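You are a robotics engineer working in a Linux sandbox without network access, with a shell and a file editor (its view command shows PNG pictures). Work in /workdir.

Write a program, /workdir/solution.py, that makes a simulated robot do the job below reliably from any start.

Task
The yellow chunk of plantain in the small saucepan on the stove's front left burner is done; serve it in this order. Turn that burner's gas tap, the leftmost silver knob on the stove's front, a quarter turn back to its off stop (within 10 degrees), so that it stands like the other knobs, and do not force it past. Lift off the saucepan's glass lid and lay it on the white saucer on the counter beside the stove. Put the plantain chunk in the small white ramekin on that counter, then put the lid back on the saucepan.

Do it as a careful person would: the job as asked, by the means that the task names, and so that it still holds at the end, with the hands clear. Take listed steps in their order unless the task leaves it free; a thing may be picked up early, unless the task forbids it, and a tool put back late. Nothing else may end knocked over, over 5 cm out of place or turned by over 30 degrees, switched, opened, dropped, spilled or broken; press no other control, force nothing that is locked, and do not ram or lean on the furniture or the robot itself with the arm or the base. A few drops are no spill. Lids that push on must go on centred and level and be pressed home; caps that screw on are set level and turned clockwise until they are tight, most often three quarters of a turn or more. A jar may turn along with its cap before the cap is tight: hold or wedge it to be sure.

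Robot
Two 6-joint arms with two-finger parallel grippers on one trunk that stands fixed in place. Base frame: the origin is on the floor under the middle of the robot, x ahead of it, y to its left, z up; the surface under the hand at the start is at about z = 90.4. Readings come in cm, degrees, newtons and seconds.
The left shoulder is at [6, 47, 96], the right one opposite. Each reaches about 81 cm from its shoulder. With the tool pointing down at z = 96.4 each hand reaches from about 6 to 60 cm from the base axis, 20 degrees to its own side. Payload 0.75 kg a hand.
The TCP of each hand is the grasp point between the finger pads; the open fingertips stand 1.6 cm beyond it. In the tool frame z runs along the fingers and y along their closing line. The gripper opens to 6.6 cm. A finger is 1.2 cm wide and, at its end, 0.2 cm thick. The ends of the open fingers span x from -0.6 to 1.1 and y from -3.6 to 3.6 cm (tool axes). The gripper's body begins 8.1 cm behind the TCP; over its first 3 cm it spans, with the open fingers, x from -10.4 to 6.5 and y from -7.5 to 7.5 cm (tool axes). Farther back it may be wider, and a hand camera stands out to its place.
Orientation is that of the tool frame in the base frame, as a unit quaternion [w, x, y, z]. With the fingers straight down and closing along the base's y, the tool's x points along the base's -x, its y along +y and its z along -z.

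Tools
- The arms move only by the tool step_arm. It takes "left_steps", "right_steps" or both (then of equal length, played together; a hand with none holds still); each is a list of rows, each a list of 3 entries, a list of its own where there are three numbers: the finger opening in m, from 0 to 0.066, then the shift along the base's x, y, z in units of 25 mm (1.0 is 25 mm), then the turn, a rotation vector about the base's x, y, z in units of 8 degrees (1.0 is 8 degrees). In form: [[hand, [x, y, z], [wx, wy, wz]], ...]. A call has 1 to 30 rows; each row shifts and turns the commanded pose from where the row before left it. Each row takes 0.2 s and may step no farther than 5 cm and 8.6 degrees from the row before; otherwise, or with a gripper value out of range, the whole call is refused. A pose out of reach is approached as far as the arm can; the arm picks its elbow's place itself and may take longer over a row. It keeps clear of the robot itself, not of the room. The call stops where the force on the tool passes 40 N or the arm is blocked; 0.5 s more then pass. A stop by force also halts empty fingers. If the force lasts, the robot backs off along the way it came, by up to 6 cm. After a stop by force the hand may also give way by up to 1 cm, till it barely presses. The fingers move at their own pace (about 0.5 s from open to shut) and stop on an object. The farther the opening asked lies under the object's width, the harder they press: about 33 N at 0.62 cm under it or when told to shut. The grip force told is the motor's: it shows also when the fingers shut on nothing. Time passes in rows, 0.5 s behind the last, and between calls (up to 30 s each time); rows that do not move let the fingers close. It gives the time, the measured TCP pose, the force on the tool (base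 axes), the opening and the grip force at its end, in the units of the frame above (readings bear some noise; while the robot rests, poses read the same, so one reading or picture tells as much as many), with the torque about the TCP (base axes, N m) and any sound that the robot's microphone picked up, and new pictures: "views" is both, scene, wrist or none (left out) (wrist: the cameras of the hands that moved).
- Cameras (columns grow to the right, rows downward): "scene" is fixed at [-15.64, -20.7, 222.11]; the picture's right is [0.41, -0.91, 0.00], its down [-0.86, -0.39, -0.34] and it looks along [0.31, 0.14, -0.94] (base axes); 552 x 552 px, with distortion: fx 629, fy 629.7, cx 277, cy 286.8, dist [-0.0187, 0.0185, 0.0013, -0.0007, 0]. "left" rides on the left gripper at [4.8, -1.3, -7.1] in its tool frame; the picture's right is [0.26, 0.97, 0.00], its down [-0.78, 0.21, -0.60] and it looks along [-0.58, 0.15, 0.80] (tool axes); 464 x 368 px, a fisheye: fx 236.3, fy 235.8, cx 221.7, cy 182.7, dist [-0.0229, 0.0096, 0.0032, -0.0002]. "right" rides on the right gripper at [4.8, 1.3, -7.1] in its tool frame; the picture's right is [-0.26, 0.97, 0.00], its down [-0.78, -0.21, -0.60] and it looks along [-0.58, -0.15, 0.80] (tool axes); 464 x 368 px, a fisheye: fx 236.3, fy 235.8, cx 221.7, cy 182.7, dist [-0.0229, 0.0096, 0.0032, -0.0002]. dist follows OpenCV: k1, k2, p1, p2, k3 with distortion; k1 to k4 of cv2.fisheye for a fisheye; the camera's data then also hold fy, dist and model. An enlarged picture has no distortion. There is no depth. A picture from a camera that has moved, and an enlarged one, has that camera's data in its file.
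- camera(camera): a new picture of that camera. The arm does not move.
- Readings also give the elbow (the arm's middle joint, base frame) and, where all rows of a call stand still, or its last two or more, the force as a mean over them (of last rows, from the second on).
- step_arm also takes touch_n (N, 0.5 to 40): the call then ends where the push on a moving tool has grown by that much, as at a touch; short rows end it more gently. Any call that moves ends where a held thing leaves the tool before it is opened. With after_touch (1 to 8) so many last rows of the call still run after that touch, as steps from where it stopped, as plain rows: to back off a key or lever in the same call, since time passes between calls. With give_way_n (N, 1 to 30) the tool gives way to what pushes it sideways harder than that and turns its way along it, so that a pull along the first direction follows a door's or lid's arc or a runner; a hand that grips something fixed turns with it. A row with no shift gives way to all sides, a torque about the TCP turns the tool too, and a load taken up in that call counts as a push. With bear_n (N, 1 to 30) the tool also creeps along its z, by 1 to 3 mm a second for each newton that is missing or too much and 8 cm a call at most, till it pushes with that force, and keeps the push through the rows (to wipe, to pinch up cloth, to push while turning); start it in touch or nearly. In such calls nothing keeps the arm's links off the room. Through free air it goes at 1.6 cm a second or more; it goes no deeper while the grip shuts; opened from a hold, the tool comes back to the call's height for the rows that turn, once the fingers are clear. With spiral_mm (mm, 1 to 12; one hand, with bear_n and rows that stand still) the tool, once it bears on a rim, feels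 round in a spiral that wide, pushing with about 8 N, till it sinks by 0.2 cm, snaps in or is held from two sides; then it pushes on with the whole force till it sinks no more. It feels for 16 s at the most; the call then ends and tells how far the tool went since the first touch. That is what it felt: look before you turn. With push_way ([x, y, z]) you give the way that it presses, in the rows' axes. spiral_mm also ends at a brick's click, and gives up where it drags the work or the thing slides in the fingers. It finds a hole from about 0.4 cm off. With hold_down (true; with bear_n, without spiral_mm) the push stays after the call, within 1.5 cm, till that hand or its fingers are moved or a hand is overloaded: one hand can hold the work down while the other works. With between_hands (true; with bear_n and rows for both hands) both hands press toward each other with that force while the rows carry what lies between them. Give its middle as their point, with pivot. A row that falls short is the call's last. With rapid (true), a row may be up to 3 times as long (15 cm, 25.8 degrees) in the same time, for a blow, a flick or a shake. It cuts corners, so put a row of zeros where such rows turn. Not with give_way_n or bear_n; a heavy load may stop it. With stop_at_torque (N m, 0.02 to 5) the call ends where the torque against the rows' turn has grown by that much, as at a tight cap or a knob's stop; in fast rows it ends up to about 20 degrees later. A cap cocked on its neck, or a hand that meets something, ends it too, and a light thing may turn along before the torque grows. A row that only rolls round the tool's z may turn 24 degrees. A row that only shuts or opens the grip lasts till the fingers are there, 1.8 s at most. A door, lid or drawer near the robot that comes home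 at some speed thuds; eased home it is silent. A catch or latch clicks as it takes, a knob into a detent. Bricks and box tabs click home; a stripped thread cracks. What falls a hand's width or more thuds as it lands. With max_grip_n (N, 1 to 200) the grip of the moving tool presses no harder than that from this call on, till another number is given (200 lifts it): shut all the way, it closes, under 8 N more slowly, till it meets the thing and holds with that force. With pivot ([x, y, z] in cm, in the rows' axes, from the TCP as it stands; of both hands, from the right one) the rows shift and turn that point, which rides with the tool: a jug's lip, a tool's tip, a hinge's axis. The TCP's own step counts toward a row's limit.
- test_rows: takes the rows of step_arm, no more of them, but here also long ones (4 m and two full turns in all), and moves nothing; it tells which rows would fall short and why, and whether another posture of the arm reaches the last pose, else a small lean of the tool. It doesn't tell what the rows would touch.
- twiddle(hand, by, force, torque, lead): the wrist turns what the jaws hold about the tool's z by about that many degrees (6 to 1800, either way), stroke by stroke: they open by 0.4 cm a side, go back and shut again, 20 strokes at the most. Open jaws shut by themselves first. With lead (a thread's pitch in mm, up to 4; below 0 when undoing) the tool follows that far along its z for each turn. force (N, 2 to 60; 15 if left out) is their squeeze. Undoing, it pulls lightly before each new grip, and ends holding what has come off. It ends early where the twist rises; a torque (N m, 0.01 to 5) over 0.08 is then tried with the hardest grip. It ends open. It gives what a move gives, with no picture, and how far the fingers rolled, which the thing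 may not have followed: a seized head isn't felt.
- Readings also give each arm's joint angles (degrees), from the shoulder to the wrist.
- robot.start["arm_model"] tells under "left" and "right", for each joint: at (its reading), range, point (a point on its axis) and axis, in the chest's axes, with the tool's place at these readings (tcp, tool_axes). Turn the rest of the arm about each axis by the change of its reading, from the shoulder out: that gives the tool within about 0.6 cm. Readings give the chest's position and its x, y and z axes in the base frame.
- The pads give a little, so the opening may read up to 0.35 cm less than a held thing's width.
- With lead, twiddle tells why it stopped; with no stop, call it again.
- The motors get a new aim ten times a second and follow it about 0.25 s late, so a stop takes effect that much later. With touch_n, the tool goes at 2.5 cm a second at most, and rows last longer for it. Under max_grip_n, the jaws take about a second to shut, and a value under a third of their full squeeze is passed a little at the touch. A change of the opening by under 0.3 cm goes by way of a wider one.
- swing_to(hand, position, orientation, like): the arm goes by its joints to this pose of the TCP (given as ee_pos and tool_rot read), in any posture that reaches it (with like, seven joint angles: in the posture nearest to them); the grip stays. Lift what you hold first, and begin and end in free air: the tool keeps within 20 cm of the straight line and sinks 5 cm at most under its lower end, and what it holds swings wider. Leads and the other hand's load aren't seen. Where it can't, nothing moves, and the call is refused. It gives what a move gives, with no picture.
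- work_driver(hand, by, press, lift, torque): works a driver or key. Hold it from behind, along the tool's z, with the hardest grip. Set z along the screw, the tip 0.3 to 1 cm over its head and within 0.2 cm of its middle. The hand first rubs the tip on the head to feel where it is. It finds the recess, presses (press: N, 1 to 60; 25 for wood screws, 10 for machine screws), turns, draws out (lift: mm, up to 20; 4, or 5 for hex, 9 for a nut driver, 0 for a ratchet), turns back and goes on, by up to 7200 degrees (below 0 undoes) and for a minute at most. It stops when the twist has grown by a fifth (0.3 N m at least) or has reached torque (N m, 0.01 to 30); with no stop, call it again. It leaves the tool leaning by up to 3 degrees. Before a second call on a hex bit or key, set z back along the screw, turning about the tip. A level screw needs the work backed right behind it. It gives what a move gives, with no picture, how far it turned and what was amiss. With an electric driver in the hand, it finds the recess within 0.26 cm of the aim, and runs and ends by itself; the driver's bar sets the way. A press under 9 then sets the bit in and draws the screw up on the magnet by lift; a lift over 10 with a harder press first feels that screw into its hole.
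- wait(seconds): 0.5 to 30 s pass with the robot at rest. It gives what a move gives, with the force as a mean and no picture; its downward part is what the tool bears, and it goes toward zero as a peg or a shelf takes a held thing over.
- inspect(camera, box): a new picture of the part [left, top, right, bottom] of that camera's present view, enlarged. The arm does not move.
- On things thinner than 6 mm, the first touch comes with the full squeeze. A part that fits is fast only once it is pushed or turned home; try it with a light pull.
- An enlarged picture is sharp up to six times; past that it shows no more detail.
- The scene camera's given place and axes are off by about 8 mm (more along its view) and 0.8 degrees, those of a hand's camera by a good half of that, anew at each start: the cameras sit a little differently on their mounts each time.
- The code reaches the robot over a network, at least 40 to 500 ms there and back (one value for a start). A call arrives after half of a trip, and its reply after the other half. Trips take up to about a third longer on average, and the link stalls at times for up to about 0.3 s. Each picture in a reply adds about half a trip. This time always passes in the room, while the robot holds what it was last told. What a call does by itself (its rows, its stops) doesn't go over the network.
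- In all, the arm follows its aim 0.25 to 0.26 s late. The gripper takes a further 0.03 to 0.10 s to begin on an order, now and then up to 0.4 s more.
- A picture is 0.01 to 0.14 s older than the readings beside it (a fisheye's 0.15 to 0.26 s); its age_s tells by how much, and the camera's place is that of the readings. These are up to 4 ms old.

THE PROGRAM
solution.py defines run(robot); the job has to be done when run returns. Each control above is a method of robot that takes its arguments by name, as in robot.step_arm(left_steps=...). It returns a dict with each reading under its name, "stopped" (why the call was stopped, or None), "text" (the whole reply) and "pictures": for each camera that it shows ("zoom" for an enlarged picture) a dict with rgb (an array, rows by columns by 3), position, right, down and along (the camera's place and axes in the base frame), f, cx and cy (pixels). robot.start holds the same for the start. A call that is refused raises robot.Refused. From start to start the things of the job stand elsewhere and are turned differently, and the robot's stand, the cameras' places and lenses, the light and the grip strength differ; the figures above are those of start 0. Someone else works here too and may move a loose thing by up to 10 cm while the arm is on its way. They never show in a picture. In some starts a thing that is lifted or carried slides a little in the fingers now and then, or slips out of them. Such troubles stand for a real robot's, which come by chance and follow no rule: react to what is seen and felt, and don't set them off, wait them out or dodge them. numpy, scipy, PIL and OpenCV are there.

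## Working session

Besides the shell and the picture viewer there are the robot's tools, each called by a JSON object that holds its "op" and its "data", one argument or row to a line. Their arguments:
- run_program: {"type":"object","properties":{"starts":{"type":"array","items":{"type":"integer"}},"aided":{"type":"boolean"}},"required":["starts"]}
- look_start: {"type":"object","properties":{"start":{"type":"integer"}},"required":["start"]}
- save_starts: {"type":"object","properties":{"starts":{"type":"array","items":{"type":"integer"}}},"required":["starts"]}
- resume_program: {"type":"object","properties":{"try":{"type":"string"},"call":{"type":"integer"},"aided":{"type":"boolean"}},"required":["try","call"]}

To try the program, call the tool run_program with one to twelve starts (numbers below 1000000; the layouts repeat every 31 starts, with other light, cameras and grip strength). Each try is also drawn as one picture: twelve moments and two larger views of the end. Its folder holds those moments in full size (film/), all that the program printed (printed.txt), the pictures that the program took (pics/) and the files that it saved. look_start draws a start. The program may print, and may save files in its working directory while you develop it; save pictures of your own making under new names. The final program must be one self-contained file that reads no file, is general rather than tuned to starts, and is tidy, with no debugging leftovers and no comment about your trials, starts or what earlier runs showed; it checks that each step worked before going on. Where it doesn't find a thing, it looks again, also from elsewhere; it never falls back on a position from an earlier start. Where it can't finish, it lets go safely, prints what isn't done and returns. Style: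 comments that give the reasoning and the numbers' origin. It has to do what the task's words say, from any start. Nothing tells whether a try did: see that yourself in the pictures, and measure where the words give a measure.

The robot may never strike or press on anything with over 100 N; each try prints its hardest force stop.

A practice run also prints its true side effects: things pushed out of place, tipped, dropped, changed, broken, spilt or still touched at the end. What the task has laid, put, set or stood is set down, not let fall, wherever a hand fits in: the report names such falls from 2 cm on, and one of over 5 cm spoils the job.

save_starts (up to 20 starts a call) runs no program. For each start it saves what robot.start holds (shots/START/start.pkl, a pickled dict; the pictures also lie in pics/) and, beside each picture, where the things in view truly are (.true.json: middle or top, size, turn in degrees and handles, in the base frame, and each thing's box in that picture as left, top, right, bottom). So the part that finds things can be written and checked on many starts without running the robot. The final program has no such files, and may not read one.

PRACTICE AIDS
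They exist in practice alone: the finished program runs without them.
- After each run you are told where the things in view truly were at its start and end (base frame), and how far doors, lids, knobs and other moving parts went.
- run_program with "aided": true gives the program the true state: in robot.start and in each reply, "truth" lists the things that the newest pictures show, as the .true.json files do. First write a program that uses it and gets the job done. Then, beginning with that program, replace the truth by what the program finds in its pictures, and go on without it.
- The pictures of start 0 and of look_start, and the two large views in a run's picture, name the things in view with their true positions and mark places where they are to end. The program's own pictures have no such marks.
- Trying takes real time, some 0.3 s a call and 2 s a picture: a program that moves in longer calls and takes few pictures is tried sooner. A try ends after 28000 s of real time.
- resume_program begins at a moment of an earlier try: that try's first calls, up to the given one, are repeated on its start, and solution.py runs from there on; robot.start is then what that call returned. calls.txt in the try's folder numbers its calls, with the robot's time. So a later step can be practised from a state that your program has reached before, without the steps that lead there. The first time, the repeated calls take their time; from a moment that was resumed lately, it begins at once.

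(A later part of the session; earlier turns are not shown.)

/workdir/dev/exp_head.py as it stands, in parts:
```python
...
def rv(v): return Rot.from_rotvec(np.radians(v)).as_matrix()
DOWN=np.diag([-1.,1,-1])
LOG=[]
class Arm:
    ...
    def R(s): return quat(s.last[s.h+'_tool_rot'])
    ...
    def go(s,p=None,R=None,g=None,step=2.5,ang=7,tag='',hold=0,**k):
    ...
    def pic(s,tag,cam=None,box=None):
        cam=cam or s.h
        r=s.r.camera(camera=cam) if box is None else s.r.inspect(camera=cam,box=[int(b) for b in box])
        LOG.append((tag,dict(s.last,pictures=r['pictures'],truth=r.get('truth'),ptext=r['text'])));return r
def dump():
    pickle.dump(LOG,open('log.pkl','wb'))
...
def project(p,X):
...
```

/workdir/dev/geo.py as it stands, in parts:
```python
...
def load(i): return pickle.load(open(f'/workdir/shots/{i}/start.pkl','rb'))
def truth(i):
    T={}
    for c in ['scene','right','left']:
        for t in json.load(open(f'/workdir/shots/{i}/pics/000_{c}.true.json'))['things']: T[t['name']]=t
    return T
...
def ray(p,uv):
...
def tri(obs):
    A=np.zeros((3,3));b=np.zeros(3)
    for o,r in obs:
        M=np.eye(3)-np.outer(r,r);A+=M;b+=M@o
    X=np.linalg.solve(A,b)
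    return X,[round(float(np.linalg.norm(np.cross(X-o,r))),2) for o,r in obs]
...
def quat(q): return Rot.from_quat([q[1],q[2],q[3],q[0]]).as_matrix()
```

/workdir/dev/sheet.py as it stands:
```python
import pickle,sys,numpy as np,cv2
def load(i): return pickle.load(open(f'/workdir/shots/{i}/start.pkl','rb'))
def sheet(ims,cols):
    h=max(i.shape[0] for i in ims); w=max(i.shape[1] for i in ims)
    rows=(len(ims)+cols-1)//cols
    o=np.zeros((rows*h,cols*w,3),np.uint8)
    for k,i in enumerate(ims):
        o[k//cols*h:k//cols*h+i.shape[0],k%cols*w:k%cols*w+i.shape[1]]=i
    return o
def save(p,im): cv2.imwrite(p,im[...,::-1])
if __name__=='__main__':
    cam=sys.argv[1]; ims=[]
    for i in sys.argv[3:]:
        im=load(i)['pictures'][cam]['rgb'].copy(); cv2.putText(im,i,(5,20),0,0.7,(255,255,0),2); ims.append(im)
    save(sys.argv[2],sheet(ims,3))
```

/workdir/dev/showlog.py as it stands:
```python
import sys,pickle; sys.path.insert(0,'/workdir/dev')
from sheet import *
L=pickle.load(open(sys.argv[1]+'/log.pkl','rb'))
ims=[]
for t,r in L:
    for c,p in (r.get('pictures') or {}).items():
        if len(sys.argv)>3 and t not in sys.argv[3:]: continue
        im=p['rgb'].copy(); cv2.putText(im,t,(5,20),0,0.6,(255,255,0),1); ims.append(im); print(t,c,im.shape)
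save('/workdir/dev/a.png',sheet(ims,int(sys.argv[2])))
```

{"op": "run_program", "data": {
  "starts": [12],
  "aided": true
}}

```text
start 12: the program ran to its end; ended at 49 s after 66 calls; force stops 0; side effects: none; picture: runs/004_start12/film.png
truly, at the start (base frame, cm): front left burner knob middle [28.1, -37.4, 85.4], turned to 90.0 degrees (shut 0.0, open 160.0); saucepan lid middle [43.5, -40.8, 103.0], turned -90.0 degrees; saucer middle [56.3, -7.4, 90.9], turned 100.0 degrees; fried plantain chunk middle [43.5, -40.8, 95.3], turned -90.0 degrees; ramekin middle [39.2, -8.5, 92.5], turned -120.0 degrees; saucepan middle [41.1, -46.7, 97.5], turned -112.0 degrees; stew pot lid middle [47.5, -69.0, 104.3], turned -90.0 degrees; back left burner knob middle [28.1, -44.9, 85.4], turned to 0.0 degrees (shut 0.0, open 160.0); oven knob middle [28.1, -55.0, 85.4], turned to 0.0 degrees (shut 0.0, open 210.0); stew pot middle [47.5, -69.0, 97.7], turned -30.0 degrees; spark button middle [28.5, -31.0, 85.1], slid to -0.0 (shut 0.0, open 0.4); back right burner knob middle [28.1, -64.8, 85.4], turned to 0.0 degrees (shut 0.0, open 160.0); tall pot lid middle [68.5, -41.8, 108.0], turned -90.0 degrees; front right burner knob middle [28.1, -72.6, 85.4], turned to 0.0 degrees (shut 0.0, open 160.0); tall pot middle [68.5, -41.8, 99.6], turned -70.0 degrees
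truly, at the end (base frame, cm): front left burner knob middle [28.1, -37.4, 85.4], turned to 90.0 degrees (shut 0.0, open 160.0); saucepan lid middle [43.5, -40.8, 103.0], turned -90.0 degrees; saucer middle [56.3, -7.4, 90.9], turned 100.0 degrees; fried plantain chunk middle [43.5, -40.8, 95.3], turned -90.0 degrees; ramekin middle [39.2, -8.5, 92.5], turned -120.0 degrees; back left burner knob middle [28.1, -44.9, 85.4], turned to 0.0 degrees (shut 0.0, open 160.0); spark button middle [28.5, -31.0, 85.1], slid to -0.0 (shut 0.0, open 0.4); oven knob middle [28.1, -55.0, 85.4], turned to 0.0 degrees (shut 0.0, open 210.0); saucepan middle [41.1, -46.7, 97.5], turned -112.0 degrees; back right burner knob middle [28.1, -64.8, 85.4], turned to 0.0 degrees (shut 0.0, open 160.0); sunflower tea towel middle [23.9, -52.2, 64.9], its own corners [[23.0, -37.5, 49.8], [22.5, -65.0, 48.6], [25.2, -66.4, 54.4], [24.6, -38.9, 53.1]], 6% lying open; front right burner knob middle [28.1, -72.6, 85.4], turned to 0.0 degrees (shut 0.0, open 160.0); oven door middle [30.1, -54.2, 55.6], turned to -0.0 degrees (shut 0.0, open 88.0); stew pot middle [47.5, -69.0, 97.7], turned -30.0 degrees; stew pot lid middle [47.5, -69.0, 104.3], turned -90.0 degrees
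truly, parts that move: front left burner knob turns from 0 (shut) to 160 (open) degrees: 90 at the start, 90 to 90 on the way, 90 at the end; back left burner knob turns from 0 (shut) to 160 (open) degrees: 0 at the start, 0 to 0 on the way, 0 at the end; oven knob turns from 0 (shut) to 210 (open) degrees: 0 at the start, 0 to 0 on the way, 0 at the end; spark button slides from 0 (shut) to 4 (open) mm: -0 at the start, -0 to -0 on the way, -0 at the end; back right burner knob turns from 0 (shut) to 160 (open) degrees: 0 at the start, 0 to 0 on the way, 0 at the end; front right burner knob turns from 0 (shut) to 160 (open) degrees: 0 at the start, 0 to 0 on the way, 0 at the end; oven door turns from 0 (shut) to 88 (open) degrees: -0 at the start, -0 to -0 on the way, -0 at the end
46] dp [-0.38 -0.41  0.05] dR [-0.15 -0.38 -0.29] F [-4.2, -11.1, -0.8] M [0.1, 0.11, 0.0] w 6.6 0.0 q [59.9, -36.8, 0.0, 161.0, -44.4, 46.0, 89.0] 
y+ t 36.2 p [ 23.41 -36.82  90.46] dp [-0.35 -0.32  0.05] dR [-0.07 -0.38 -0.14] F [-3.1, -11.8, -1.4] M [0.18, 0.06, 0.09] w 6.6 0.1 q [60.4, -36.3, 0.0, 160.7, -44.6, 46.0, 89.6] 
y- t 37.2 p [ 23.42 -36.8   90.48] dp [-0.34 -0.15  0.07] dR [-0.07 -0.38 -0.14] F [-2.7, -6.4, -1.1] M [0.18, 0.05, 0.1] w 6.6 0.1 q [60.4, -36.3, 0.0, 160.7, -44.6, 46.0, 89.6] 
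y- t 38.3 p [ 23.48 -36.94  90.47] dp [-0.28 -0.14  0.06] dR [-0.44 -0.38 -0.14] F [-0.6, 3.9, -2.9] M [-0.07, -0.06, -0.01] w 6.6 0.1 q [59.9, -36.3, 0.0, 160.7, -44.5, 46.0, 89.0] 
y- t 39.4 p [ 23.52 -37.13  90.52] dp [-0.24 -0.18  0.11] dR [-0.69 -0.28 -0.1 ] F [4.3, 8.3, -3.1] M [0.02, -0.06, 0.03] w 6.6 0.0 q [59.3, -36.6, 0.0, 160.7, -44.1, 46.1, 87.8] 
y- t 40.4 p [ 23.55 -37.18  90.53] dp [-0.21 -0.08  0.12] dR [-0.66 -0.28 -0.21] F [3.1, 9.8, -2.6] M [-0.28, -0.04, -0.16] w 6.6 0.0 q [59.1, -36.7, 0.0, 160.7, -44.1, 46.1, 87.7] 
y- t 41.5 p [ 23.56 -37.28  90.69] dp [-0.2  -0.03  0.28] dR [-0.4  -0.38 -0.25] F [4.5, 12.2, -1.7] M [0.03, -0.06, 0.0] w 6.6 0.0 q [58.7, -37.5, 0.0, 160.8, -43.7, 46.1, 86.9] 
y- t 42.5 p [ 23.56 -37.34  90.68] dp [-0.2   0.06  0.27] dR [-0.51 -0.38 -0.28] F [3.1, 11.3, -1.1] M [-0.23, -0.04, -0.09] w 6.6 0.0 q [58.5, -37.6, 0.0, 160.8, -43.7, 46.1, 86.8] 
z+ t 43.6 p [ 23.59 -37.46  90.68] dp [-0.17 -0.06  0.12] dR [-0.44 -0.28 -0.14] F [3.9, 11.1, -1.6] M [-0.09, -0.06, 0.01] w 6.6 0.0 q [58.2, -37.9, 0.0, 160.9, -43.5, 46.1, 86.1] 
z+ t 44.6 p [ 23.53 -37.49  90.71] dp [-0.23 -0.09 -0.  ] dR [-0.4  -0.17 -0.25] F [9.4, 6.3, -6.6] M [0.33, -0.11, 0.28] w 6.6 0.1 q [58.2, -38.1, 0.0, 160.9, -43.2, 46.3, 86.0] 
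z+ t 45.6 p [ 23.46 -37.58  90.8 ] dp [-0.3  -0.18 -0.06] dR [-0.47 -0.17 -0.03] F [5.6, 7.2, -7.2] M [0.4, -0.11, 0.3] w 6.6 0.0 q [58.1, -38.6, 0.0, 160.9, -42.8, 46.5, 85.2] 
z+ t 46.7 p [ 23.45 -37.63  90.83] dp [-0.31 -0.23 -0.18] dR [-0.66 -0.17 -0.21] F [4.9, 5.0, -9.0] M [0.33, -0.09, 0.3] w 6.6 0.0 q [58.1, -38.8, 0.0, 160.9, -42.6, 46.8, 84.9] 
z+ t 47.8 p [ 23.35 -37.78  90.92] dp [-0.41 -0.38 -0.24] dR [-0.8  -0.02 -0.13] F [3.1, 3.4, -11.2] M [0.34, -0.11, 0.28] w 6.6 0.1 q [58.1, -39.3, 0.0, 160.8, -42.1, 47.4, 84.2] 
z+ t 48.8 p [ 23.33 -37.8   91.11] dp [-0.43 -0.4  -0.2 ] dR [-0.91 -0.02 -0.17] F [5.0, 2.5, -11.6] M [0.35, -0.12, 0.27] w 6.6 0.1 q [58.1, -39.7, 0.0, 160.6, -41.7, 48.0, 83.7]
```

```bash
cd /workdir; head -52 runs/004_start12/printed.txt | cut -c1-170; python3 dev/showlog.py runs/004_start12 3 g0.066 g0.066z g0.04z g0.02z g0.0 g0.0z
```

```text
a t 2.1 p [ 27.16 -34.65 111.69] dp [ 0.16 -0.25 -0.31] dR [-0.69  0.69 -0.11] F [10.4, 4.9, 8.1] M [-0.23, 0.36, 0.07] w 6.58 0.0 q [30.4, -20.0, 0.0, 99.5, -0.2, 101.5,
b t 4.6 p [ 22.   -37.64  94.28] dp [-0.2  -0.24  0.12] dR [-0.38 -0.02 -0.34] F [4.9, 8.6, 3.0] M [-0.28, 0.22, -0.23] w 6.58 0.1 q [57.7, -45.1, 0.0, 154.2, -30.1, 58.2
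25 -20 0 every row is in reach
25 -20 -30 every row is in reach
25 0 0 every row is in reach
25 0 -30 every row is in reach
25 20 0 every row is in reach
25 20 -30 every row is in reach
25 40 0 every row is in reach
25 40 -30 every row is in reach
35 -20 0 every row is in reach
35 -20 -30 every row is in reach
35 0 0 every row is in reach
35 0 -30 every row is in reach
35 20 0 every row is in reach
35 20 -30 every row is in reach
35 40 0 every row is in reach
35 40 -30 every row is in reach
45 -20 0 right hand would fall short: row 3 (row 3: the arm can't take that pose from this posture; short by 1.9 cm and 4.0 degrees; another posture of the arm reaches th
45 -20 -30 right hand would fall short: row 3 (row 3: the arm would meet the robot's body; short by 1.5 cm and 4.0 degrees; another posture of the arm reaches the last po
45 0 0 every row is in reach
45 0 -30 every row is in reach
45 20 0 every row is in reach
45 20 -30 every row is in reach
45 40 0 every row is in reach
45 40 -30 every row is in reach
55 -20 0 right hand would fall short: row 3 (row 3: the arm would meet the robot's body; short by 3.1 cm and 9.0 degrees; no clear posture reaches the last pose from here
55 -20 -30 right hand would fall short: row 3 (row 3: the arm would meet the robot's body; short by 3.0 cm and 9.0 degrees; no clear posture reaches the last pose from he
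55 0 0 every row is in reach
55 0 -30 every row is in reach
55 20 0 every row is in reach
55 20 -30 every row is in reach
55 40 0 every row is in reach
55 40 -30 right hand would fall short: row 3 (row 3: the arm would meet the robot's body; short by 0.9 cm and 6.0 degrees; no clear posture reaches the last pose from her
c t 16.8 p [ 23.52 -37.35  90.97] dp [-0.24  0.05  0.56] dR [ 0.25 -0.75 -0.04] F [-4.4, -0.5, 9.1] M [-0.27, 0.08, -0.22] w 6.58 0.0 q [58.5, -38.9, 0.0, 160.9, -43.2, 4
g0.066 t 18.4 p [ 23.57 -37.37  90.85] dp [-0.19  0.03  0.44] dR [ 0.07 -0.75  0.14] F [-4.8, -1.4, 9.8] M [-0.31, 0.1, -0.29] w 6.58 0.0 q [58.5, -38.7, 0.0, 161.1, -43.
g0.04 t 21.3 p [ 23.51 -37.44  90.79] dp [-0.25 -0.04  0.38] dR [ 0.   -0.64  0.  ] F [-1.2, -0.2, 7.3] M [-0.29, 0.09, -0.2] w 4.02 0.1 q [58.5, -38.7, 0.0, 161.2, -43.7
g0.02 t 24.1 p [ 23.53 -37.53  90.74] dp [-0.23 -0.13  0.33] dR [ 0.07 -0.75 -0.22] F [-6.5, -2.9, 6.0] M [-0.39, -0.01, -0.26] w 2.0 0.1 q [58.2, -38.6, 0.0, 161.3, -43.
g0.0 t 26.9 p [ 23.5  -37.54  90.66] dp [-0.26 -0.14  0.25] dR [ 0.1  -0.64 -0.33] F [-2.7, -5.6, 4.4] M [-0.13, 0.06, -0.1] w 0.03 25.6 q [58.2, -38.4, 0.0, 161.3, -43.7
 t 29.9 p [ 23.5  -37.47  90.66] dp [-0.26 -0.07  0.25] dR [ 0.03 -0.64 -0.11] F [-3.4, -0.3, 2.8] M [-0.09, 0.03, -0.05] w 6.6 0.1 q [58.4, -38.4, 0.0, 161.3, -43.8, 45.
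y+ t 31.0 p [ 23.45 -37.42  90.65] dp [-0.31 -0.17  0.24] dR [ 0.29 -0.64 -0.15] F [-0.2, -6.7, 2.9] M [0.18, 0.07, 0.08] w 6.6 0.0 q [58.6, -38.4, 0.0, 161.3, -43.8, 45.
y+ t 32.1 p [ 23.42 -37.31  90.59] dp [-0.34 -0.21  0.18] dR [ 0.18 -0.64 -0.18] F [-2.6, -9.0, 0.9] M [0.19, 0.04, 0.09] w 6.6 0.0 q [59.0, -38.0, 0.0, 161.3, -44.0, 45.
y+ t 33.2 p [ 23.39 -37.22  90.48] dp [-0.37 -0.27  0.07] dR [ 0.03 -0.53 -0.11] F [-1.9, -9.9, -1.4] M [0.36, 0.05, 0.21] w 6.6 0.1 q [59.4, -37.6, 0.0, 161.3, -44.1, 45
y+ t 34.2 p [ 23.35 -37.13  90.5 ] dp [-0.41 -0.33  0.09] dR [-0.04 -0.38 -0.25] F [-2.5, -11.0, -1.3] M [0.35, 0.07, 0.2] w 6.6 0.0 q [59.7, -37.4, 0.0, 161.2, -44.2, 46
y+ t 35.2 p [ 23.38 -37.06  90.46] dp [-0.38 -0.41  0.05] dR [-0.15 -0.38 -0.29] F [-4.2, -11.1, -0.8] M [0.1, 0.11, 0.0] w 6.6 0.0 q [59.9, -36.8, 0.0, 161.0, -44.4, 46.
y+ t 36.2 p [ 23.41 -36.82  90.46] dp [-0.35 -0.32  0.05] dR [-0.07 -0.38 -0.14] F [-3.1, -11.8, -1.4] M [0.18, 0.06, 0.09] w 6.6 0.1 q [60.4, -36.3, 0.0, 160.7, -44.6, 4
y- t 37.2 p [ 23.42 -36.8   90.48] dp [-0.34 -0.15  0.07] dR [-0.07 -0.38 -0.14] F [-2.7, -6.4, -1.1] M [0.18, 0.05, 0.1] w 6.6 0.1 q [60.4, -36.3, 0.0, 160.7, -44.6, 46.
y- t 38.3 p [ 23.48 -36.94  90.47] dp [-0.28 -0.14  0.06] dR [-0.44 -0.38 -0.14] F [-0.6, 3.9, -2.9] M [-0.07, -0.06, -0.01] w 6.6 0.1 q [59.9, -36.3, 0.0, 160.7, -44.5, 
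y- t 39.4 p [ 23.52 -37.13  90.52] dp [-0.24 -0.18  0.11] dR [-0.69 -0.28 -0.1 ] F [4.3, 8.3, -3.1] M [0.02, -0.06, 0.03] w 6.6 0.0 q [59.3, -36.6, 0.0, 160.7, -44.1, 46.
y- t 40.4 p [ 23.55 -37.18  90.53] dp [-0.21 -0.08  0.12] dR [-0.66 -0.28 -0.21] F [3.1, 9.8, -2.6] M [-0.28, -0.04, -0.16] w 6.6 0.0 q [59.1, -36.7, 0.0, 160.7, -44.1, 4
y- t 41.5 p [ 23.56 -37.28  90.69] dp [-0.2  -0.03  0.28] dR [-0.4  -0.38 -0.25] F [4.5, 12.2, -1.7] M [0.03, -0.06, 0.0] w 6.6 0.0 q [58.7, -37.5, 0.0, 160.8, -43.7, 46.
y- t 42.5 p [ 23.56 -37.34  90.68] dp [-0.2   0.06  0.27] dR [-0.51 -0.38 -0.28] F [3.1, 11.3, -1.1] M [-0.23, -0.04, -0.09] w 6.6 0.0 q [58.5, -37.6, 0.0, 160.8, -43.7, 
g0.066 right (368, 464, 3)
g0.066z zoom (464, 464, 3)
g0.04z zoom (464, 464, 3)
g0.02z zoom (464, 464, 3)
g0.0 right (368, 464, 3)
g0.0z zoom (464, 464, 3)
```

View /workdir/dev/a.png

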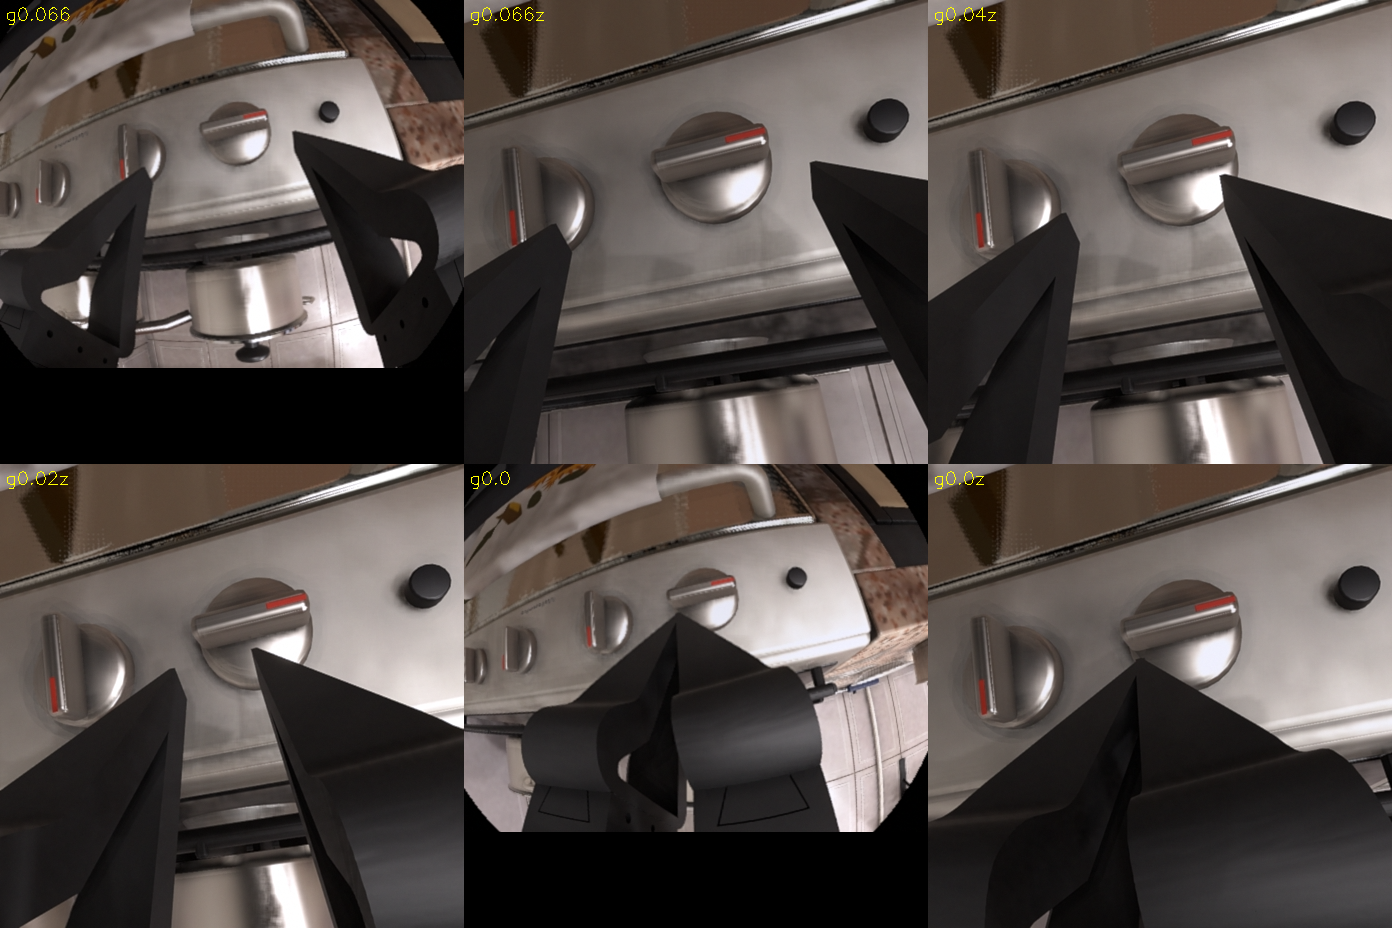

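```bash
cd /workdir; cat > dev/finger0.py <<'E'
import sys; sys.path.insert(0,'/workdir/dev')
from geo import *
from sheet import *
from scipy.ndimage import map_coordinates
np.set_printoptions(precision=3,suppress=True)
L=dict(pickle.load(open('runs/004_start12/log.pkl','rb')))
def toolcam(r,c):
    p=dict(r['pictures'][c]);R=quat(r['right_tool_rot'])
    p['position']=R.T@(p['position']-r['right_ee_pos'])
    for k in ['right','down','along']: p[k]=R.T@p[k]
    return p
def line(im,a,b):
    a=np.array(a,float);b=np.array(b,float);g=cv2.GaussianBlur(im.astype(np.float32).mean(2),(0,0),0.6)
    d=(b-a)/np.linalg.norm(b-a);n=np.array([-d[1],d[0]]);P=[]
    for t in np.linspace(0.12,0.88,40):
        c=a+(b-a)*t;s=np.arange(-5,5.01,.25);v=map_coordinates(g,[c[1]+s*n[1],c[0]+s*n[0]],order=1)
        dv=np.abs(np.gradient(v));k=dv.argmax()
        if dv[k]>2 and 3<k<len(s)-4:
            w=dv[k-4:k+5];P.append(c+n*(s[k-4:k+5]@w/w.sum()))
    P=np.array(P,np.float32);vx,vy,x,y=cv2.fitLine(P,cv2.DIST_HUBER,0.3,.01,.01).ravel()
    c=np.array([x,y]);d=np.array([vx,vy]);return np.array([c+d*((a-c)@d),c+d*((b-c)@d)])
pts={ # minus finger (left in the picture): outer far, tip corner, tip low corner, inner far
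'g0.066z':[[(0,291),(93,224),(108,252),(85,370)],[(463,182),(349,161),(349,198),(420,330)]],
'g0.04z':[[(0,306),(138,212),(152,242),(138,380)],[(463,216),(293,175),(296,210),(350,340)]],
'g0.02z':[[(0,324),(175,204),(186,236),(180,380)],[(463,250),(253,184),(258,216),(298,340)]]}
for f,sg in [(0,-1),(1,1)]:
    planes=[[],[],[]];cor=[[],[]]
    for t,P in pts.items():
        r=L[t];p=toolcam(r,'zoom');w=r['right_grip_width'];o=p['position']-[0,sg*w/2,0]
        ls=[line(p['rgb'],P[f][i],P[f][i+1]) for i in range(3)]
        N=[np.cross(*ray(p,l)) for l in ls];N=[n/np.linalg.norm(n) for n in N]
        for i in range(3): planes[i].append((N[i],N[i]@o))
        for i in range(2):
            d=np.cross(N[i],N[i+1]);cor[i].append((o,d/np.linalg.norm(d)))
    print('finger',sg,'corners',tri(cor[0]),tri(cor[1]))
    for i in range(3):
        u,s,v=np.linalg.svd(np.array([n for n,_ in planes[i]]));print(' dir',v[2]/np.abs(v[2]).max(),s)
print(toolcam(L['g0.066z'],'zoom')['position'],{k:v for k,v in L['g0.066z']['pictures']['zoom'].items() if k!='rgb'})
im=L['g0.066z']['pictures']['zoom']['rgb'];im=np.clip(255*(im/255.)**.5,0,255).astype(np.uint8)
save('dev/a.png',sheet([cv2.resize(im[200:300,40:140],None,fx=5,fy=5,interpolation=cv2.INTER_CUBIC),cv2.resize(im[140:240,320:420],None,fx=5,fy=5,interpolation=cv2.INTER_CUBIC)],2))
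E
python3 dev/finger0.py
```

```text
Traceback (most recent call last):
  File "/workdir/dev/finger0.py", line 30, in <module>
    ls=[line(p['rgb'],P[f][i],P[f][i+1]) for i in range(3)]
        ~~~~^^^^^^^^^^^^^^^^^^^^^^^^^^^^
  File "/workdir/dev/finger0.py", line 20, in line
    P=np.array(P,np.float32);vx,vy,x,y=cv2.fitLine(P,cv2.DIST_HUBER,0.3,.01,.01).ravel()
                                       ~~~~~~~~~~~^^^^^^^^^^^^^^^^^^^^^^^^^^^^^^
cv2.error: OpenCV(4.12.0) /io/opencv/modules/imgproc/src/linefit.cpp:618: error: (-215:Assertion failed) npoints2 >= 0 || npoints3 >= 0 in function 'fitLine'
```

View /workdir/dev/a.png

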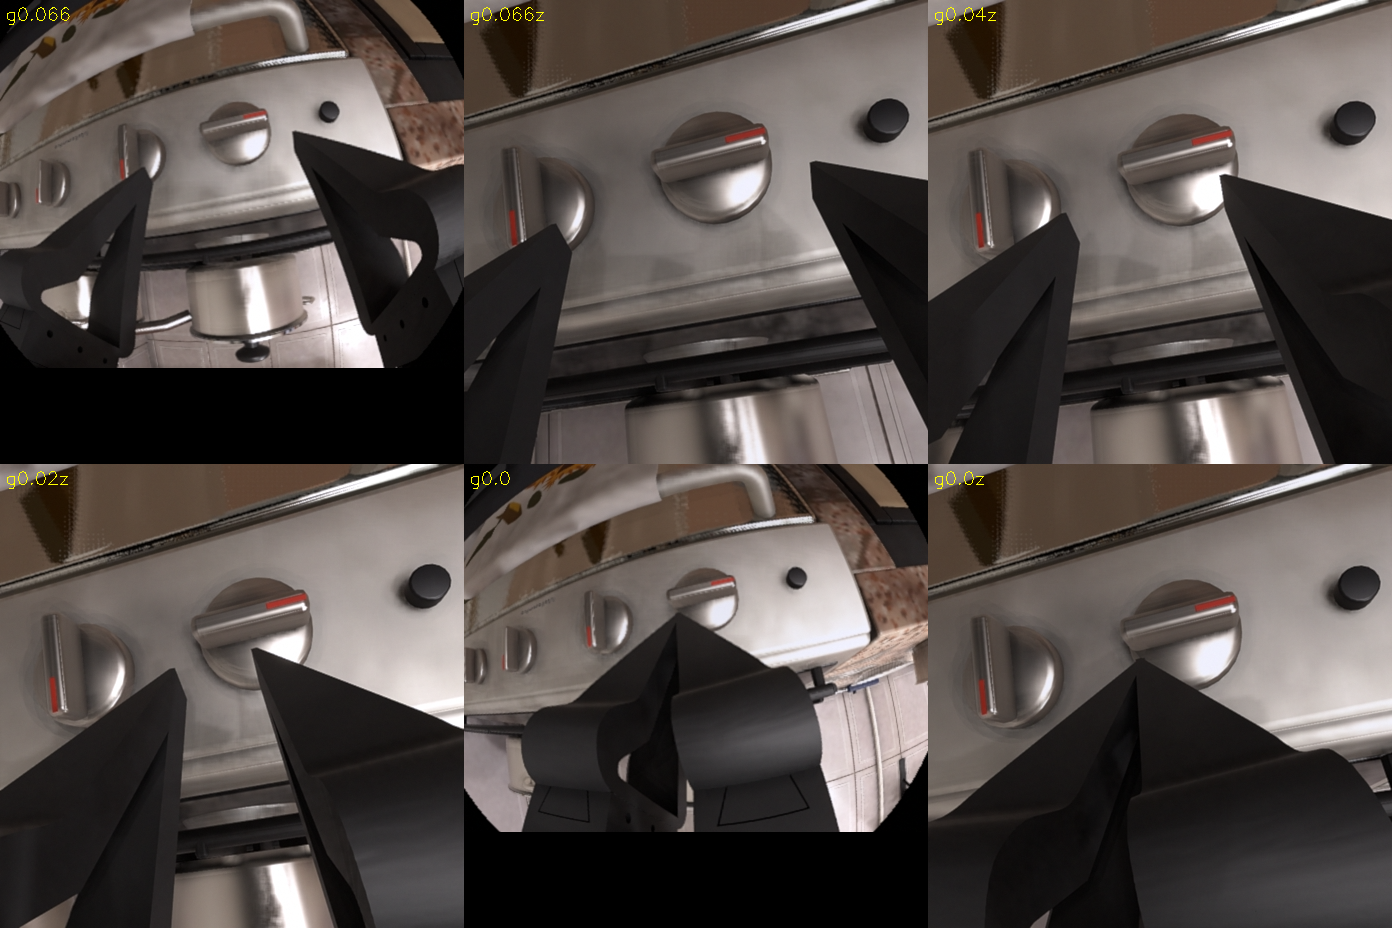

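```bash
cd /workdir; sed -i 's/dv\[k\]>2 and/dv[k]>0.7 and/; s/np.arange(-5,5.01,.25)/np.arange(-8,8.01,.25)/' dev/finger0.py; python3 dev/finger0.py
```

```text
finger -1 corners (array([ 0.472, -0.258,  1.348]), [0.01, 0.02, 0.01]) (array([-0.564, -0.256,  1.351]), [0.01, 0.02, 0.01])
 dir [-0.151  0.566  1.   ] [1.731 0.063 0.006]
 dir [ 1.     0.001 -0.012] [1.724 0.162 0.002]
 dir [-0.371 -0.104 -1.   ] [1.725 0.158 0.001]
finger 1 corners (array([ 0.435, -0.325,  1.532]), [0.01, 0.01, 0.0]) (array([-0.61 , -0.34 ,  1.491]), [0.01, 0.06, 0.05])
 dir [-0.203 -0.444  1.   ] [1.726 0.147 0.   ]
 dir [-1.    -0.015 -0.025] [1.722 0.182 0.016]
 dir [-0.38   0.106 -1.   ] [1.721 0.192 0.001]
[ 4.801  1.154 -7.138] {'position': array([ 15.5 , -36.24,  93.84]), 'right': array([0.205, 0.967, 0.15 ]), 'down': array([ 0.279, -0.205,  0.938]), 'along': array([ 0.938, -0.151, -0.312]), 'f': 388.1, 'cx': 223.6, 'cy': 250.7, 'age_s': 0.206}
```

```bash
cd /workdir
python3 - <<'E'
import sys; sys.path.insert(0,'/workdir/dev')
from geo import *
S={'r':np.array([6,-47]),'l':np.array([6,47])}
for i in range(31):
    T=truth(i);d=lambda n,h:np.linalg.norm(np.array(T[n]['centre'][:2])-S[h])
    print(i,'pan r %.0f l %.0f | saucer r %.0f l %.0f | ram r %.0f l %.0f'%tuple(d(n,h) for n in ['saucepan lid','saucer','ramekin'] for h in 'rl'),T['saucer']['size'],T['ramekin']['size'],T['fried plantain chunk']['size'],T['saucepan lid']['size'])
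E
cat dev/exp_head.py > solution.py; cat >> solution.py <<'E'
SH={'right':np.array([6,-47,96.]),'left':np.array([6,47,96.])}
def att(h,X,al):
    d=np.array(X)-SH[h];return rv([0,0,np.degrees(np.arctan2(d[1],d[0]))])@rv([0,-al,0])@DOWN
def mintilt(h,X,lo=0):
    for al in range(lo,70):
        if np.linalg.norm(X-20*att(h,X,al)[:,2]-SH[h])<59.3: return al
    return None
Arm.show=lambda s,t:None
def run(robot):
    a=Arm(robot);b=Arm(robot,'left')
    LOG.append(('start',robot.start))
    T={t['name']:t for t in robot.start['truth']}
    K=np.array(T['front left burner knob']['handles'][0])
    b.pic('lfing',box=[110,60,340,290])
    a.go([25,K[1]+3,112],DOWN,tag='m')
    for al,d in [(30,16),(35,9),(40,4)]:
        R=rv([0,-al,0])@DOWN
        a.go(K-R[:,2]*d,R,tag='m',hold=2)
        a.pic(f'k{d}')
        if d<10: a.pic(f'k{d}z',box=[90,40,350,300])
    a.go(K-R[:,2]*10,tag='m');a.go([25,K[1]+3,112],rv([0,-20,0])@DOWN,tag='m')
    L=np.array(T['saucepan lid']['handles'][0]);R=att('right',L,40)
    for d in [10,4]:
        a.go(L-R[:,2]*d,R,tag='m',hold=2);a.pic(f'lid{d}')
    a.go(L+[0,0,9],tag='m')
    for n in ['ramekin','saucer']:
        X=np.array(T[n]['centre']);X[2]=103
        al=mintilt('right',X,20)
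        if al is not None and al<55:
            a.go(X+[0,0,7],att('right',X,al),tag='m');a.go(X,tag='m',hold=2);a.pic('r'+n);a.go(X+[0,0,8],tag='m')
    a.go([35,-35,118],att('right',[35,-35,118],20),tag='m')
    for n in ['ramekin','saucer']:
        X=np.array(T[n]['centre']);X[2]=103
        al=mintilt('left',X,20)
        if al is not None and al<55:
            b.go(X+[0,0,7],att('left',X,al),tag='m');b.go(X,tag='m',hold=2);b.pic('l'+n);b.go(X+[0,0,8],tag='m')
    # the gripper seen by the scene camera
    X=np.array([38,10,125.]);c=robot.start['pictures']['scene']
    for k,R in enumerate([rv([0,0,-45])@rv([0,-90,0])@DOWN,rv([0,0,-45])@rv([0,-90,0])@DOWN@rv([0,0,90])]):
        b.go(X,R,tag='m');u,v=project(c,X-5*R[:,2]);u=np.clip(u,90,460);v=np.clip(v,90,460)
        b.pic(f'grip{k}','scene',box=[u-90,v-90,u+90,v+90])
    dump()
E
```

```text
0 pan r 41 l 86 | saucer r 65 l 70 | ram r 55 l 57 [14.4, 13.7, 1.8] [10.0, 9.5, 5.0] [3.6, 3.6, 3.4] [13.8, 13.8, 5.5]
1 pan r 39 l 91 | saucer r 63 l 74 | ram r 52 l 60 [14.4, 13.7, 1.8] [10.0, 9.5, 5.0] [3.6, 3.6, 3.4] [13.8, 13.8, 5.5]
2 pan r 46 l 77 | saucer r 75 l 59 | ram r 60 l 50 [14.4, 13.7, 1.8] [10.0, 9.5, 5.0] [3.6, 3.6, 3.4] [13.8, 13.8, 5.5]
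3 pan r 46 l 77 | saucer r 78 l 61 | ram r 64 l 51 [14.4, 13.7, 1.8] [10.0, 9.5, 5.0] [3.6, 3.6, 3.4] [13.8, 13.8, 5.5]
4 pan r 54 l 83 | saucer r 80 l 66 | ram r 67 l 56 [14.4, 13.7, 1.8] [10.0, 9.5, 5.0] [3.6, 3.6, 3.4] [13.8, 13.8, 5.5]
5 pan r 54 l 83 | saucer r 83 l 67 | ram r 66 l 57 [14.4, 13.7, 1.8] [10.0, 9.5, 5.0] [3.6, 3.6, 3.4] [13.8, 13.8, 5.5]
6 pan r 47 l 84 | saucer r 78 l 67 | ram r 57 l 61 [14.4, 13.7, 1.8] [10.0, 9.5, 5.0] [3.6, 3.6, 3.4] [13.8, 13.8, 5.5]
7 pan r 41 l 86 | saucer r 64 l 74 | ram r 55 l 57 [14.4, 13.7, 1.8] [10.0, 9.5, 5.0] [3.6, 3.6, 3.4] [13.8, 13.8, 5.5]
8 pan r 41 l 86 | saucer r 66 l 74 | ram r 54 l 62 [14.4, 13.7, 1.8] [10.0, 9.5, 5.0] [3.6, 3.6, 3.4] [13.8, 13.8, 5.5]
9 pan r 46 l 77 | saucer r 70 l 61 | ram r 61 l 50 [14.4, 13.7, 1.8] [10.0, 9.5, 5.0] [3.6, 3.6, 3.4] [13.8, 13.8, 5.5]
10 pan r 39 l 91 | saucer r 59 l 77 | ram r 44 l 67 [14.4, 13.7, 1.8] [10.0, 9.5, 5.0] [3.6, 3.6, 3.4] [13.8, 13.8, 5.5]
11 pan r 46 l 77 | saucer r 77 l 64 | ram r 66 l 48 [14.4, 13.7, 1.8] [10.0, 9.5, 5.0] [3.6, 3.6, 3.4] [13.8, 13.8, 5.5]
12 pan r 38 l 95 | saucer r 64 l 74 | ram r 51 l 65 [14.4, 13.7, 1.8] [10.0, 9.5, 5.0] [3.6, 3.6, 3.4] [13.8, 13.8, 5.5]
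13 pan r 46 l 77 | saucer r 74 l 62 | ram r 60 l 54 [14.4, 13.7, 1.8] [10.0, 9.5, 5.0] [3.6, 3.6, 3.4] [13.8, 13.8, 5.5]
14 pan r 39 l 91 | saucer r 66 l 72 | ram r 45 l 66 [14.4, 13.7, 1.8] [10.0, 9.5, 5.0] [3.6, 3.6, 3.4] [13.8, 13.8, 5.5]
15 pan r 44 l 93 | saucer r 65 l 74 | ram r 52 l 64 [14.4, 13.7, 1.8] [10.0, 9.5, 5.0] [3.6, 3.6, 3.4] [13.8, 13.8, 5.5]
16 pan r 46 l 77 | saucer r 74 l 63 | ram r 59 l 51 [14.4, 13.7, 1.8] [10.0, 9.5, 5.0] [3.6, 3.6, 3.4] [13.8, 13.8, 5.5]
17 pan r 41 l 86 | saucer r 64 l 76 | ram r 55 l 58 [14.4, 13.7, 1.8] [10.0, 9.5, 5.0] [3.6, 3.6, 3.4] [13.8, 13.8, 5.5]
18 pan r 54 l 83 | saucer r 82 l 64 | ram r 63 l 60 [14.4, 13.7, 1.8] [10.0, 9.5, 5.0] [3.6, 3.6, 3.4] [13.8, 13.8, 5.5]
19 pan r 46 l 77 | saucer r 75 l 56 | ram r 63 l 47 [14.4, 13.7, 1.8] [10.0, 9.5, 5.0] [3.6, 3.6, 3.4] [13.8, 13.8, 5.5]
20 pan r 46 l 77 | saucer r 78 l 58 | ram r 56 l 54 [14.4, 13.7, 1.8] [10.0, 9.5, 5.0] [3.6, 3.6, 3.4] [13.8, 13.8, 5.5]
21 pan r 39 l 91 | saucer r 62 l 74 | ram r 45 l 66 [14.4, 13.7, 1.8] [10.0, 9.5, 5.0] [3.6, 3.6, 3.4] [13.8, 13.8, 5.5]
22 pan r 54 l 83 | saucer r 84 l 66 | ram r 68 l 58 [14.4, 13.7, 1.8] [10.0, 9.5, 5.0] [3.6, 3.6, 3.4] [13.8, 13.8, 5.5]
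23 pan r 46 l 77 | saucer r 74 l 62 | ram r 63 l 50 [14.4, 13.7, 1.8] [10.0, 9.5, 5.0] [3.6, 3.6, 3.4] [13.8, 13.8, 5.5]
24 pan r 44 l 93 | saucer r 66 l 81 | ram r 54 l 66 [14.4, 13.7, 1.8] [10.0, 9.5, 5.0] [3.6, 3.6, 3.4] [13.8, 13.8, 5.5]
25 pan r 46 l 77 | saucer r 74 l 62 | ram r 62 l 49 [14.4, 13.7, 1.8] [10.0, 9.5, 5.0] [3.6, 3.6, 3.4] [13.8, 13.8, 5.5]
26 pan r 43 l 98 | saucer r 64 l 84 | ram r 57 l 64 [14.4, 13.7, 1.8] [10.0, 9.5, 5.0] [3.6, 3.6, 3.4] [13.8, 13.8, 5.5]
27 pan r 46 l 77 | saucer r 72 l 63 | ram r 57 l 53 [14.4, 13.7, 1.8] [10.0, 9.5, 5.0] [3.6, 3.6, 3.4] [13.8, 13.8, 5.5]
28 pan r 38 l 95 | saucer r 65 l 74 | ram r 45 l 67 [14.4, 13.7, 1.8] [10.0, 9.5, 5.0] [3.6, 3.6, 3.4] [13.8, 13.8, 5.5]
29 pan r 54 l 83 | saucer r 82 l 65 | ram r 67 l 57 [14.4, 13.7, 1.8] [10.0, 9.5, 5.0] [3.6, 3.6, 3.4] [13.8, 13.8, 5.5]
30 pan r 44 l 93 | saucer r 66 l 79 | ram r 55 l 63 [14.4, 13.7, 1.8] [10.0, 9.5, 5.0] [3.6, 3.6, 3.4] [13.8, 13.8, 5.5]
```

{"op": "run_program", "data": {
  "starts": [4,9,26],
  "aided": true
}}

```text
start 4: the program ran to its end; ended at 53 s after 34 calls; force stops 0; side effects: none; picture: runs/005_start4/film.png
truly, at the start (base frame, cm): front left burner knob middle [38.1, -17.4, 85.4], turned to 90.0 degrees (shut 0.0, open 160.0); saucepan lid middle [53.5, -20.8, 103.0], turned -90.0 degrees; saucer middle [61.3, 11.4, 90.9], turned 1.0 degrees; fried plantain chunk middle [53.5, -20.8, 95.3], turned -90.0 degrees; ramekin middle [45.4, 7.1, 92.5], turned -106.0 degrees; saucepan middle [51.1, -26.7, 97.5], turned -112.0 degrees; back left burner knob middle [38.1, -24.9, 85.4], turned to 0.0 degrees (shut 0.0, open 160.0); spark button middle [38.5, -11.0, 85.1], slid to -0.0 (shut 0.0, open 0.4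); oven knob middle [38.1, -35.0, 85.4], turned to 0.0 degrees (shut 0.0, open 210.0); gas valve middle [30.0, -60.8, 116.8], turned to -0.0 degrees (shut 0.0, open 90.0); back right burner knob middle [38.1, -44.8, 85.4], turned to 0.0 degrees (shut 0.0, open 160.0); stew pot lid middle [57.5, -49.0, 104.3], turned -90.0 degrees
truly, at the end (base frame, cm): front left burner knob middle [38.1, -17.4, 85.4], turned to 90.0 degrees (shut 0.0, open 160.0); saucepan lid middle [53.5, -20.8, 103.0], turned -90.0 degrees; saucer middle [61.3, 11.4, 90.9], turned 1.0 degrees; fried plantain chunk middle [53.5, -20.8, 95.3], turned -90.0 degrees; ramekin middle [45.4, 7.1, 92.5], turned -106.0 degrees; gas valve middle [30.0, -60.8, 116.8], turned to -0.0 degrees (shut 0.0, open 90.0); stew pot lid middle [57.5, -49.0, 104.3], turned -90.0 degrees; saucepan middle [51.1, -26.7, 97.5], turned -112.0 degrees; oven knob middle [38.1, -35.0, 85.4], turned to 0.0 degrees (shut 0.0, open 210.0); stew pot middle [57.5, -49.0, 97.7], turned -30.0 degrees; back right burner knob middle [38.1, -44.8, 85.4], turned to 0.0 degrees (shut 0.0, open 160.0); back left burner knob middle [38.1, -24.9, 85.4], turned to 0.0 degrees (shut 0.0, open 160.0); front right burner knob middle [38.1, -52.6, 85.4], turned to 0.0 degrees (shut 0.0, open 160.0); spark button middle [38.5, -11.0, 85.1], slid to -0.0 (shut 0.0, open 0.4)
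truly, parts that move: front left burner knob turns from 0 (shut) to 160 (open) degrees: 90 at the start, 90 to 90 on the way, 90 at the end; back left burner knob turns from 0 (shut) to 160 (open) degrees: 0 at the start, 0 to 0 on the way, 0 at the end; spark button slides from 0 (shut) to 4 (open) mm: -0 at the start, -0 to -0 on the way, -0 at the end; oven knob turns from 0 (shut) to 210 (open) degrees: 0 at the start, 0 to 0 on the way, 0 at the end; gas valve turns from 0 (shut) to 90 (open) degrees: -0 at the start, -0 to -0 on the way, -0 at the end; back right burner knob turns from 0 (shut) to 160 (open) degrees: 0 at the start, 0 to 0 on the way, 0 at the end; front right burner knob turns from 0 (shut) to 160 (open) degrees: 0 at the start, 0 to 0 on the way, 0 at the end; oven door turns from 0 (shut) to 88 (open) degrees: -0 at the start, -0 to -0 on the way, -0 at the end

start 9: the program ran to its end; ended at 61 s after 38 calls; force stops 0; side effects: none; picture: runs/005_start9/film.png
truly, at the start (base frame, cm): front left burner knob middle [28.1, -17.4, 85.4], turned to 90.0 degrees (shut 0.0, open 160.0); saucepan lid middle [43.5, -20.8, 103.0], turned -90.0 degrees; saucer middle [51.4, 6.4, 90.9], turned -5.0 degrees; fried plantain chunk middle [43.5, -20.8, 95.3], turned -90.0 degrees; ramekin middle [35.4, 6.2, 92.5], turned 14.0 degrees; saucepan middle [41.1, -26.7, 97.5], turned -112.0 degrees; back left burner knob middle [28.1, -24.9, 85.4], turned to 0.0 degrees (shut 0.0, open 160.0); spark button middle [28.5, -11.0, 85.1], slid to -0.0 (shut 0.0, open 0.4); oven knob middle [28.1, -35.0, 85.4], turned to 0.0 degrees (shut 0.0, open 210.0); stew pot lid middle [47.5, -49.0, 104.3], turned -90.0 degrees; stew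 pot middle [47.5, -49.0, 97.7], turned -30.0 degrees; back right burner knob middle [28.1, -44.8, 85.4], turned to 0.0 degrees (shut 0.0, open 160.0); tall pot lid middle [68.5, -21.8, 108.0], turned -90.0 degrees; tall pot middle [68.5, -21.8, 99.6], turned -70.0 degrees; front right burner knob middle [28.1, -52.6, 85.4], turned to 0.0 degrees (shut 0.0, open 160.0)
truly, at the end (base frame, cm): front left burner knob middle [28.1, -17.4, 85.4], turned to 90.0 degrees (shut 0.0, open 160.0); saucepan lid middle [43.5, -20.8, 103.0], turned -90.0 degrees; saucer middle [51.4, 6.4, 90.9], turned -5.0 degrees; fried plantain chunk middle [43.5, -20.8, 95.3], turned -90.0 degrees; ramekin middle [35.4, 6.2, 92.5], turned 14.0 degrees; stew pot lid middle [47.5, -49.0, 104.3], turned -90.0 degrees; stew pot middle [47.5, -49.0, 97.7], turned -30.0 degrees; saucepan middle [41.1, -26.7, 97.5], turned -112.0 degrees; oven knob middle [28.1, -35.0, 85.4], turned to 0.0 degrees (shut 0.0, open 210.0); back right burner knob middle [28.1, -44.8, 85.4], turned to 0.0 degrees (shut 0.0, open 160.0); back left burner knob middle [28.1, -24.9, 85.4], turned to 0.0 degrees (shut 0.0, open 160.0); front right burner knob middle [28.1, -52.6, 85.4], turned to 0.0 degrees (shut 0.0, open 160.0); tall pot lid middle [68.5, -21.8, 108.0], turned -90.0 degrees; tall pot middle [68.5, -21.8, 99.6], turned -70.0 degrees; spark button middle [28.5, -11.0, 85.1], slid to -0.0 (shut 0.0, open 0.4)
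truly, parts that move: front left burner knob turns from 0 (shut) to 160 (open) degrees: 90 at the start, 90 to 90 on the way, 90 at the end; back left burner knob turns from 0 (shut) to 160 (open) degrees: 0 at the start, 0 to 0 on the way, 0 at the end; spark button slides from 0 (shut) to 4 (open) mm: -0 at the start, -0 to -0 on the way, -0 at the end; oven knob turns from 0 (shut) to 210 (open) degrees: 0 at the start, 0 to 0 on the way, 0 at the end; back right burner knob turns from 0 (shut) to 160 (open) degrees: 0 at the start, 0 to 0 on the way, 0 at the end; front right burner knob turns from 0 (shut) to 160 (open) degrees: 0 at the start, 0 to 0 on the way, 0 at the end; oven door turns from 0 (shut) to 88 (open) degrees: -0 at the start, -0 to -0 on the way, -0 at the end; hood fan turns from 0 (shut) to 360 (open) degrees: 0 at the start, 0 to 0 on the way, 0 at the end

start 26: the program ran to its end; ended at 53 s after 34 calls; force stops 0; side effects: none; picture: runs/005_start26/film.png
truly, at the start (base frame, cm): front left burner knob middle [33.1, -37.4, 85.4], turned to 90.0 degrees (shut 0.0, open 160.0); saucepan lid middle [48.5, -40.8, 103.0], turned -90.0 degrees; saucer middle [62.2, -15.9, 90.9], turned 140.0 degrees; fried plantain chunk middle [48.5, -40.8, 95.3], turned -90.0 degrees; ramekin middle [44.0, -4.5, 92.5], turned 152.0 degrees; saucepan middle [46.1, -46.7, 97.5], turned -112.0 degrees; back left burner knob middle [33.1, -44.9, 85.4], turned to 0.0 degrees (shut 0.0, open 160.0); oven knob middle [33.1, -55.0, 85.4], turned to 0.0 degrees (shut 0.0, open 210.0); spark button middle [33.5, -31.0, 85.1], slid to -0.0 (shut 0.0, open 0.4); stew pot lid middle [52.5, -69.0, 104.3], turned -90.0 degrees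; back right burner knob middle [33.1, -64.8, 85.4], turned to 0.0 degrees (shut 0.0, open 160.0); stew pot middle [52.5, -69.0, 97.7], turned -30.0 degrees; tall pot lid middle [73.5, -41.8, 108.0], turned -90.0 degrees; front right burner knob middle [33.1, -72.6, 85.4], turned to 0.0 degrees (shut 0.0, open 160.0); tall pot middle [73.5, -41.8, 99.6], turned -70.0 degrees
truly, at the end (base frame, cm): front left burner knob middle [33.1, -37.4, 85.4], turned to 90.0 degrees (shut 0.0, open 160.0); saucepan lid middle [48.5, -40.8, 103.0], turned -90.0 degrees; saucer middle [62.2, -15.9, 90.9], turned 140.0 degrees; fried plantain chunk middle [48.5, -40.8, 95.3], turned -90.0 degrees; ramekin middle [44.0, -4.5, 92.5], turned 152.0 degrees; saucepan middle [46.1, -46.7, 97.5], turned -112.0 degrees; spark button middle [33.5, -31.0, 85.1], slid to -0.0 (shut 0.0, open 0.4); back left burner knob middle [33.1, -44.9, 85.4], turned to 0.0 degrees (shut 0.0, open 160.0); oven knob middle [33.1, -55.0, 85.4], turned to 0.0 degrees (shut 0.0, open 210.0); white mug middle [76.4, 15.1, 137.2], turned -91.0 degrees; white mug middle [76.4, 27.8, 137.2], turned -91.0 degrees
truly, parts that move: front left burner knob turns from 0 (shut) to 160 (open) degrees: 90 at the start, 90 to 90 on the way, 90 at the end; back left burner knob turns from 0 (shut) to 160 (open) degrees: 0 at the start, 0 to 0 on the way, 0 at the end; oven knob turns from 0 (shut) to 210 (open) degrees: 0 at the start, 0 to 0 on the way, 0 at the end; spark button slides from 0 (shut) to 4 (open) mm: -0 at the start, -0 to -0 on the way, -0 at the end; back right burner knob turns from 0 (shut) to 160 (open) degrees: 0 at the start, 0 to 0 on the way, 0 at the end; front right burner knob turns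 from 0 (shut) to 160 (open) degrees: 0 at the start, 0 to 0 on the way, 0 at the end; oven door turns from 0 (shut) to 88 (open) degrees: -0 at the start, -0 to -0 on the way, -0 at the end; hood fan turns from 0 (shut) to 360 (open) degrees: 0 at the start, 0 to 0 on the way, 0 at the end
```

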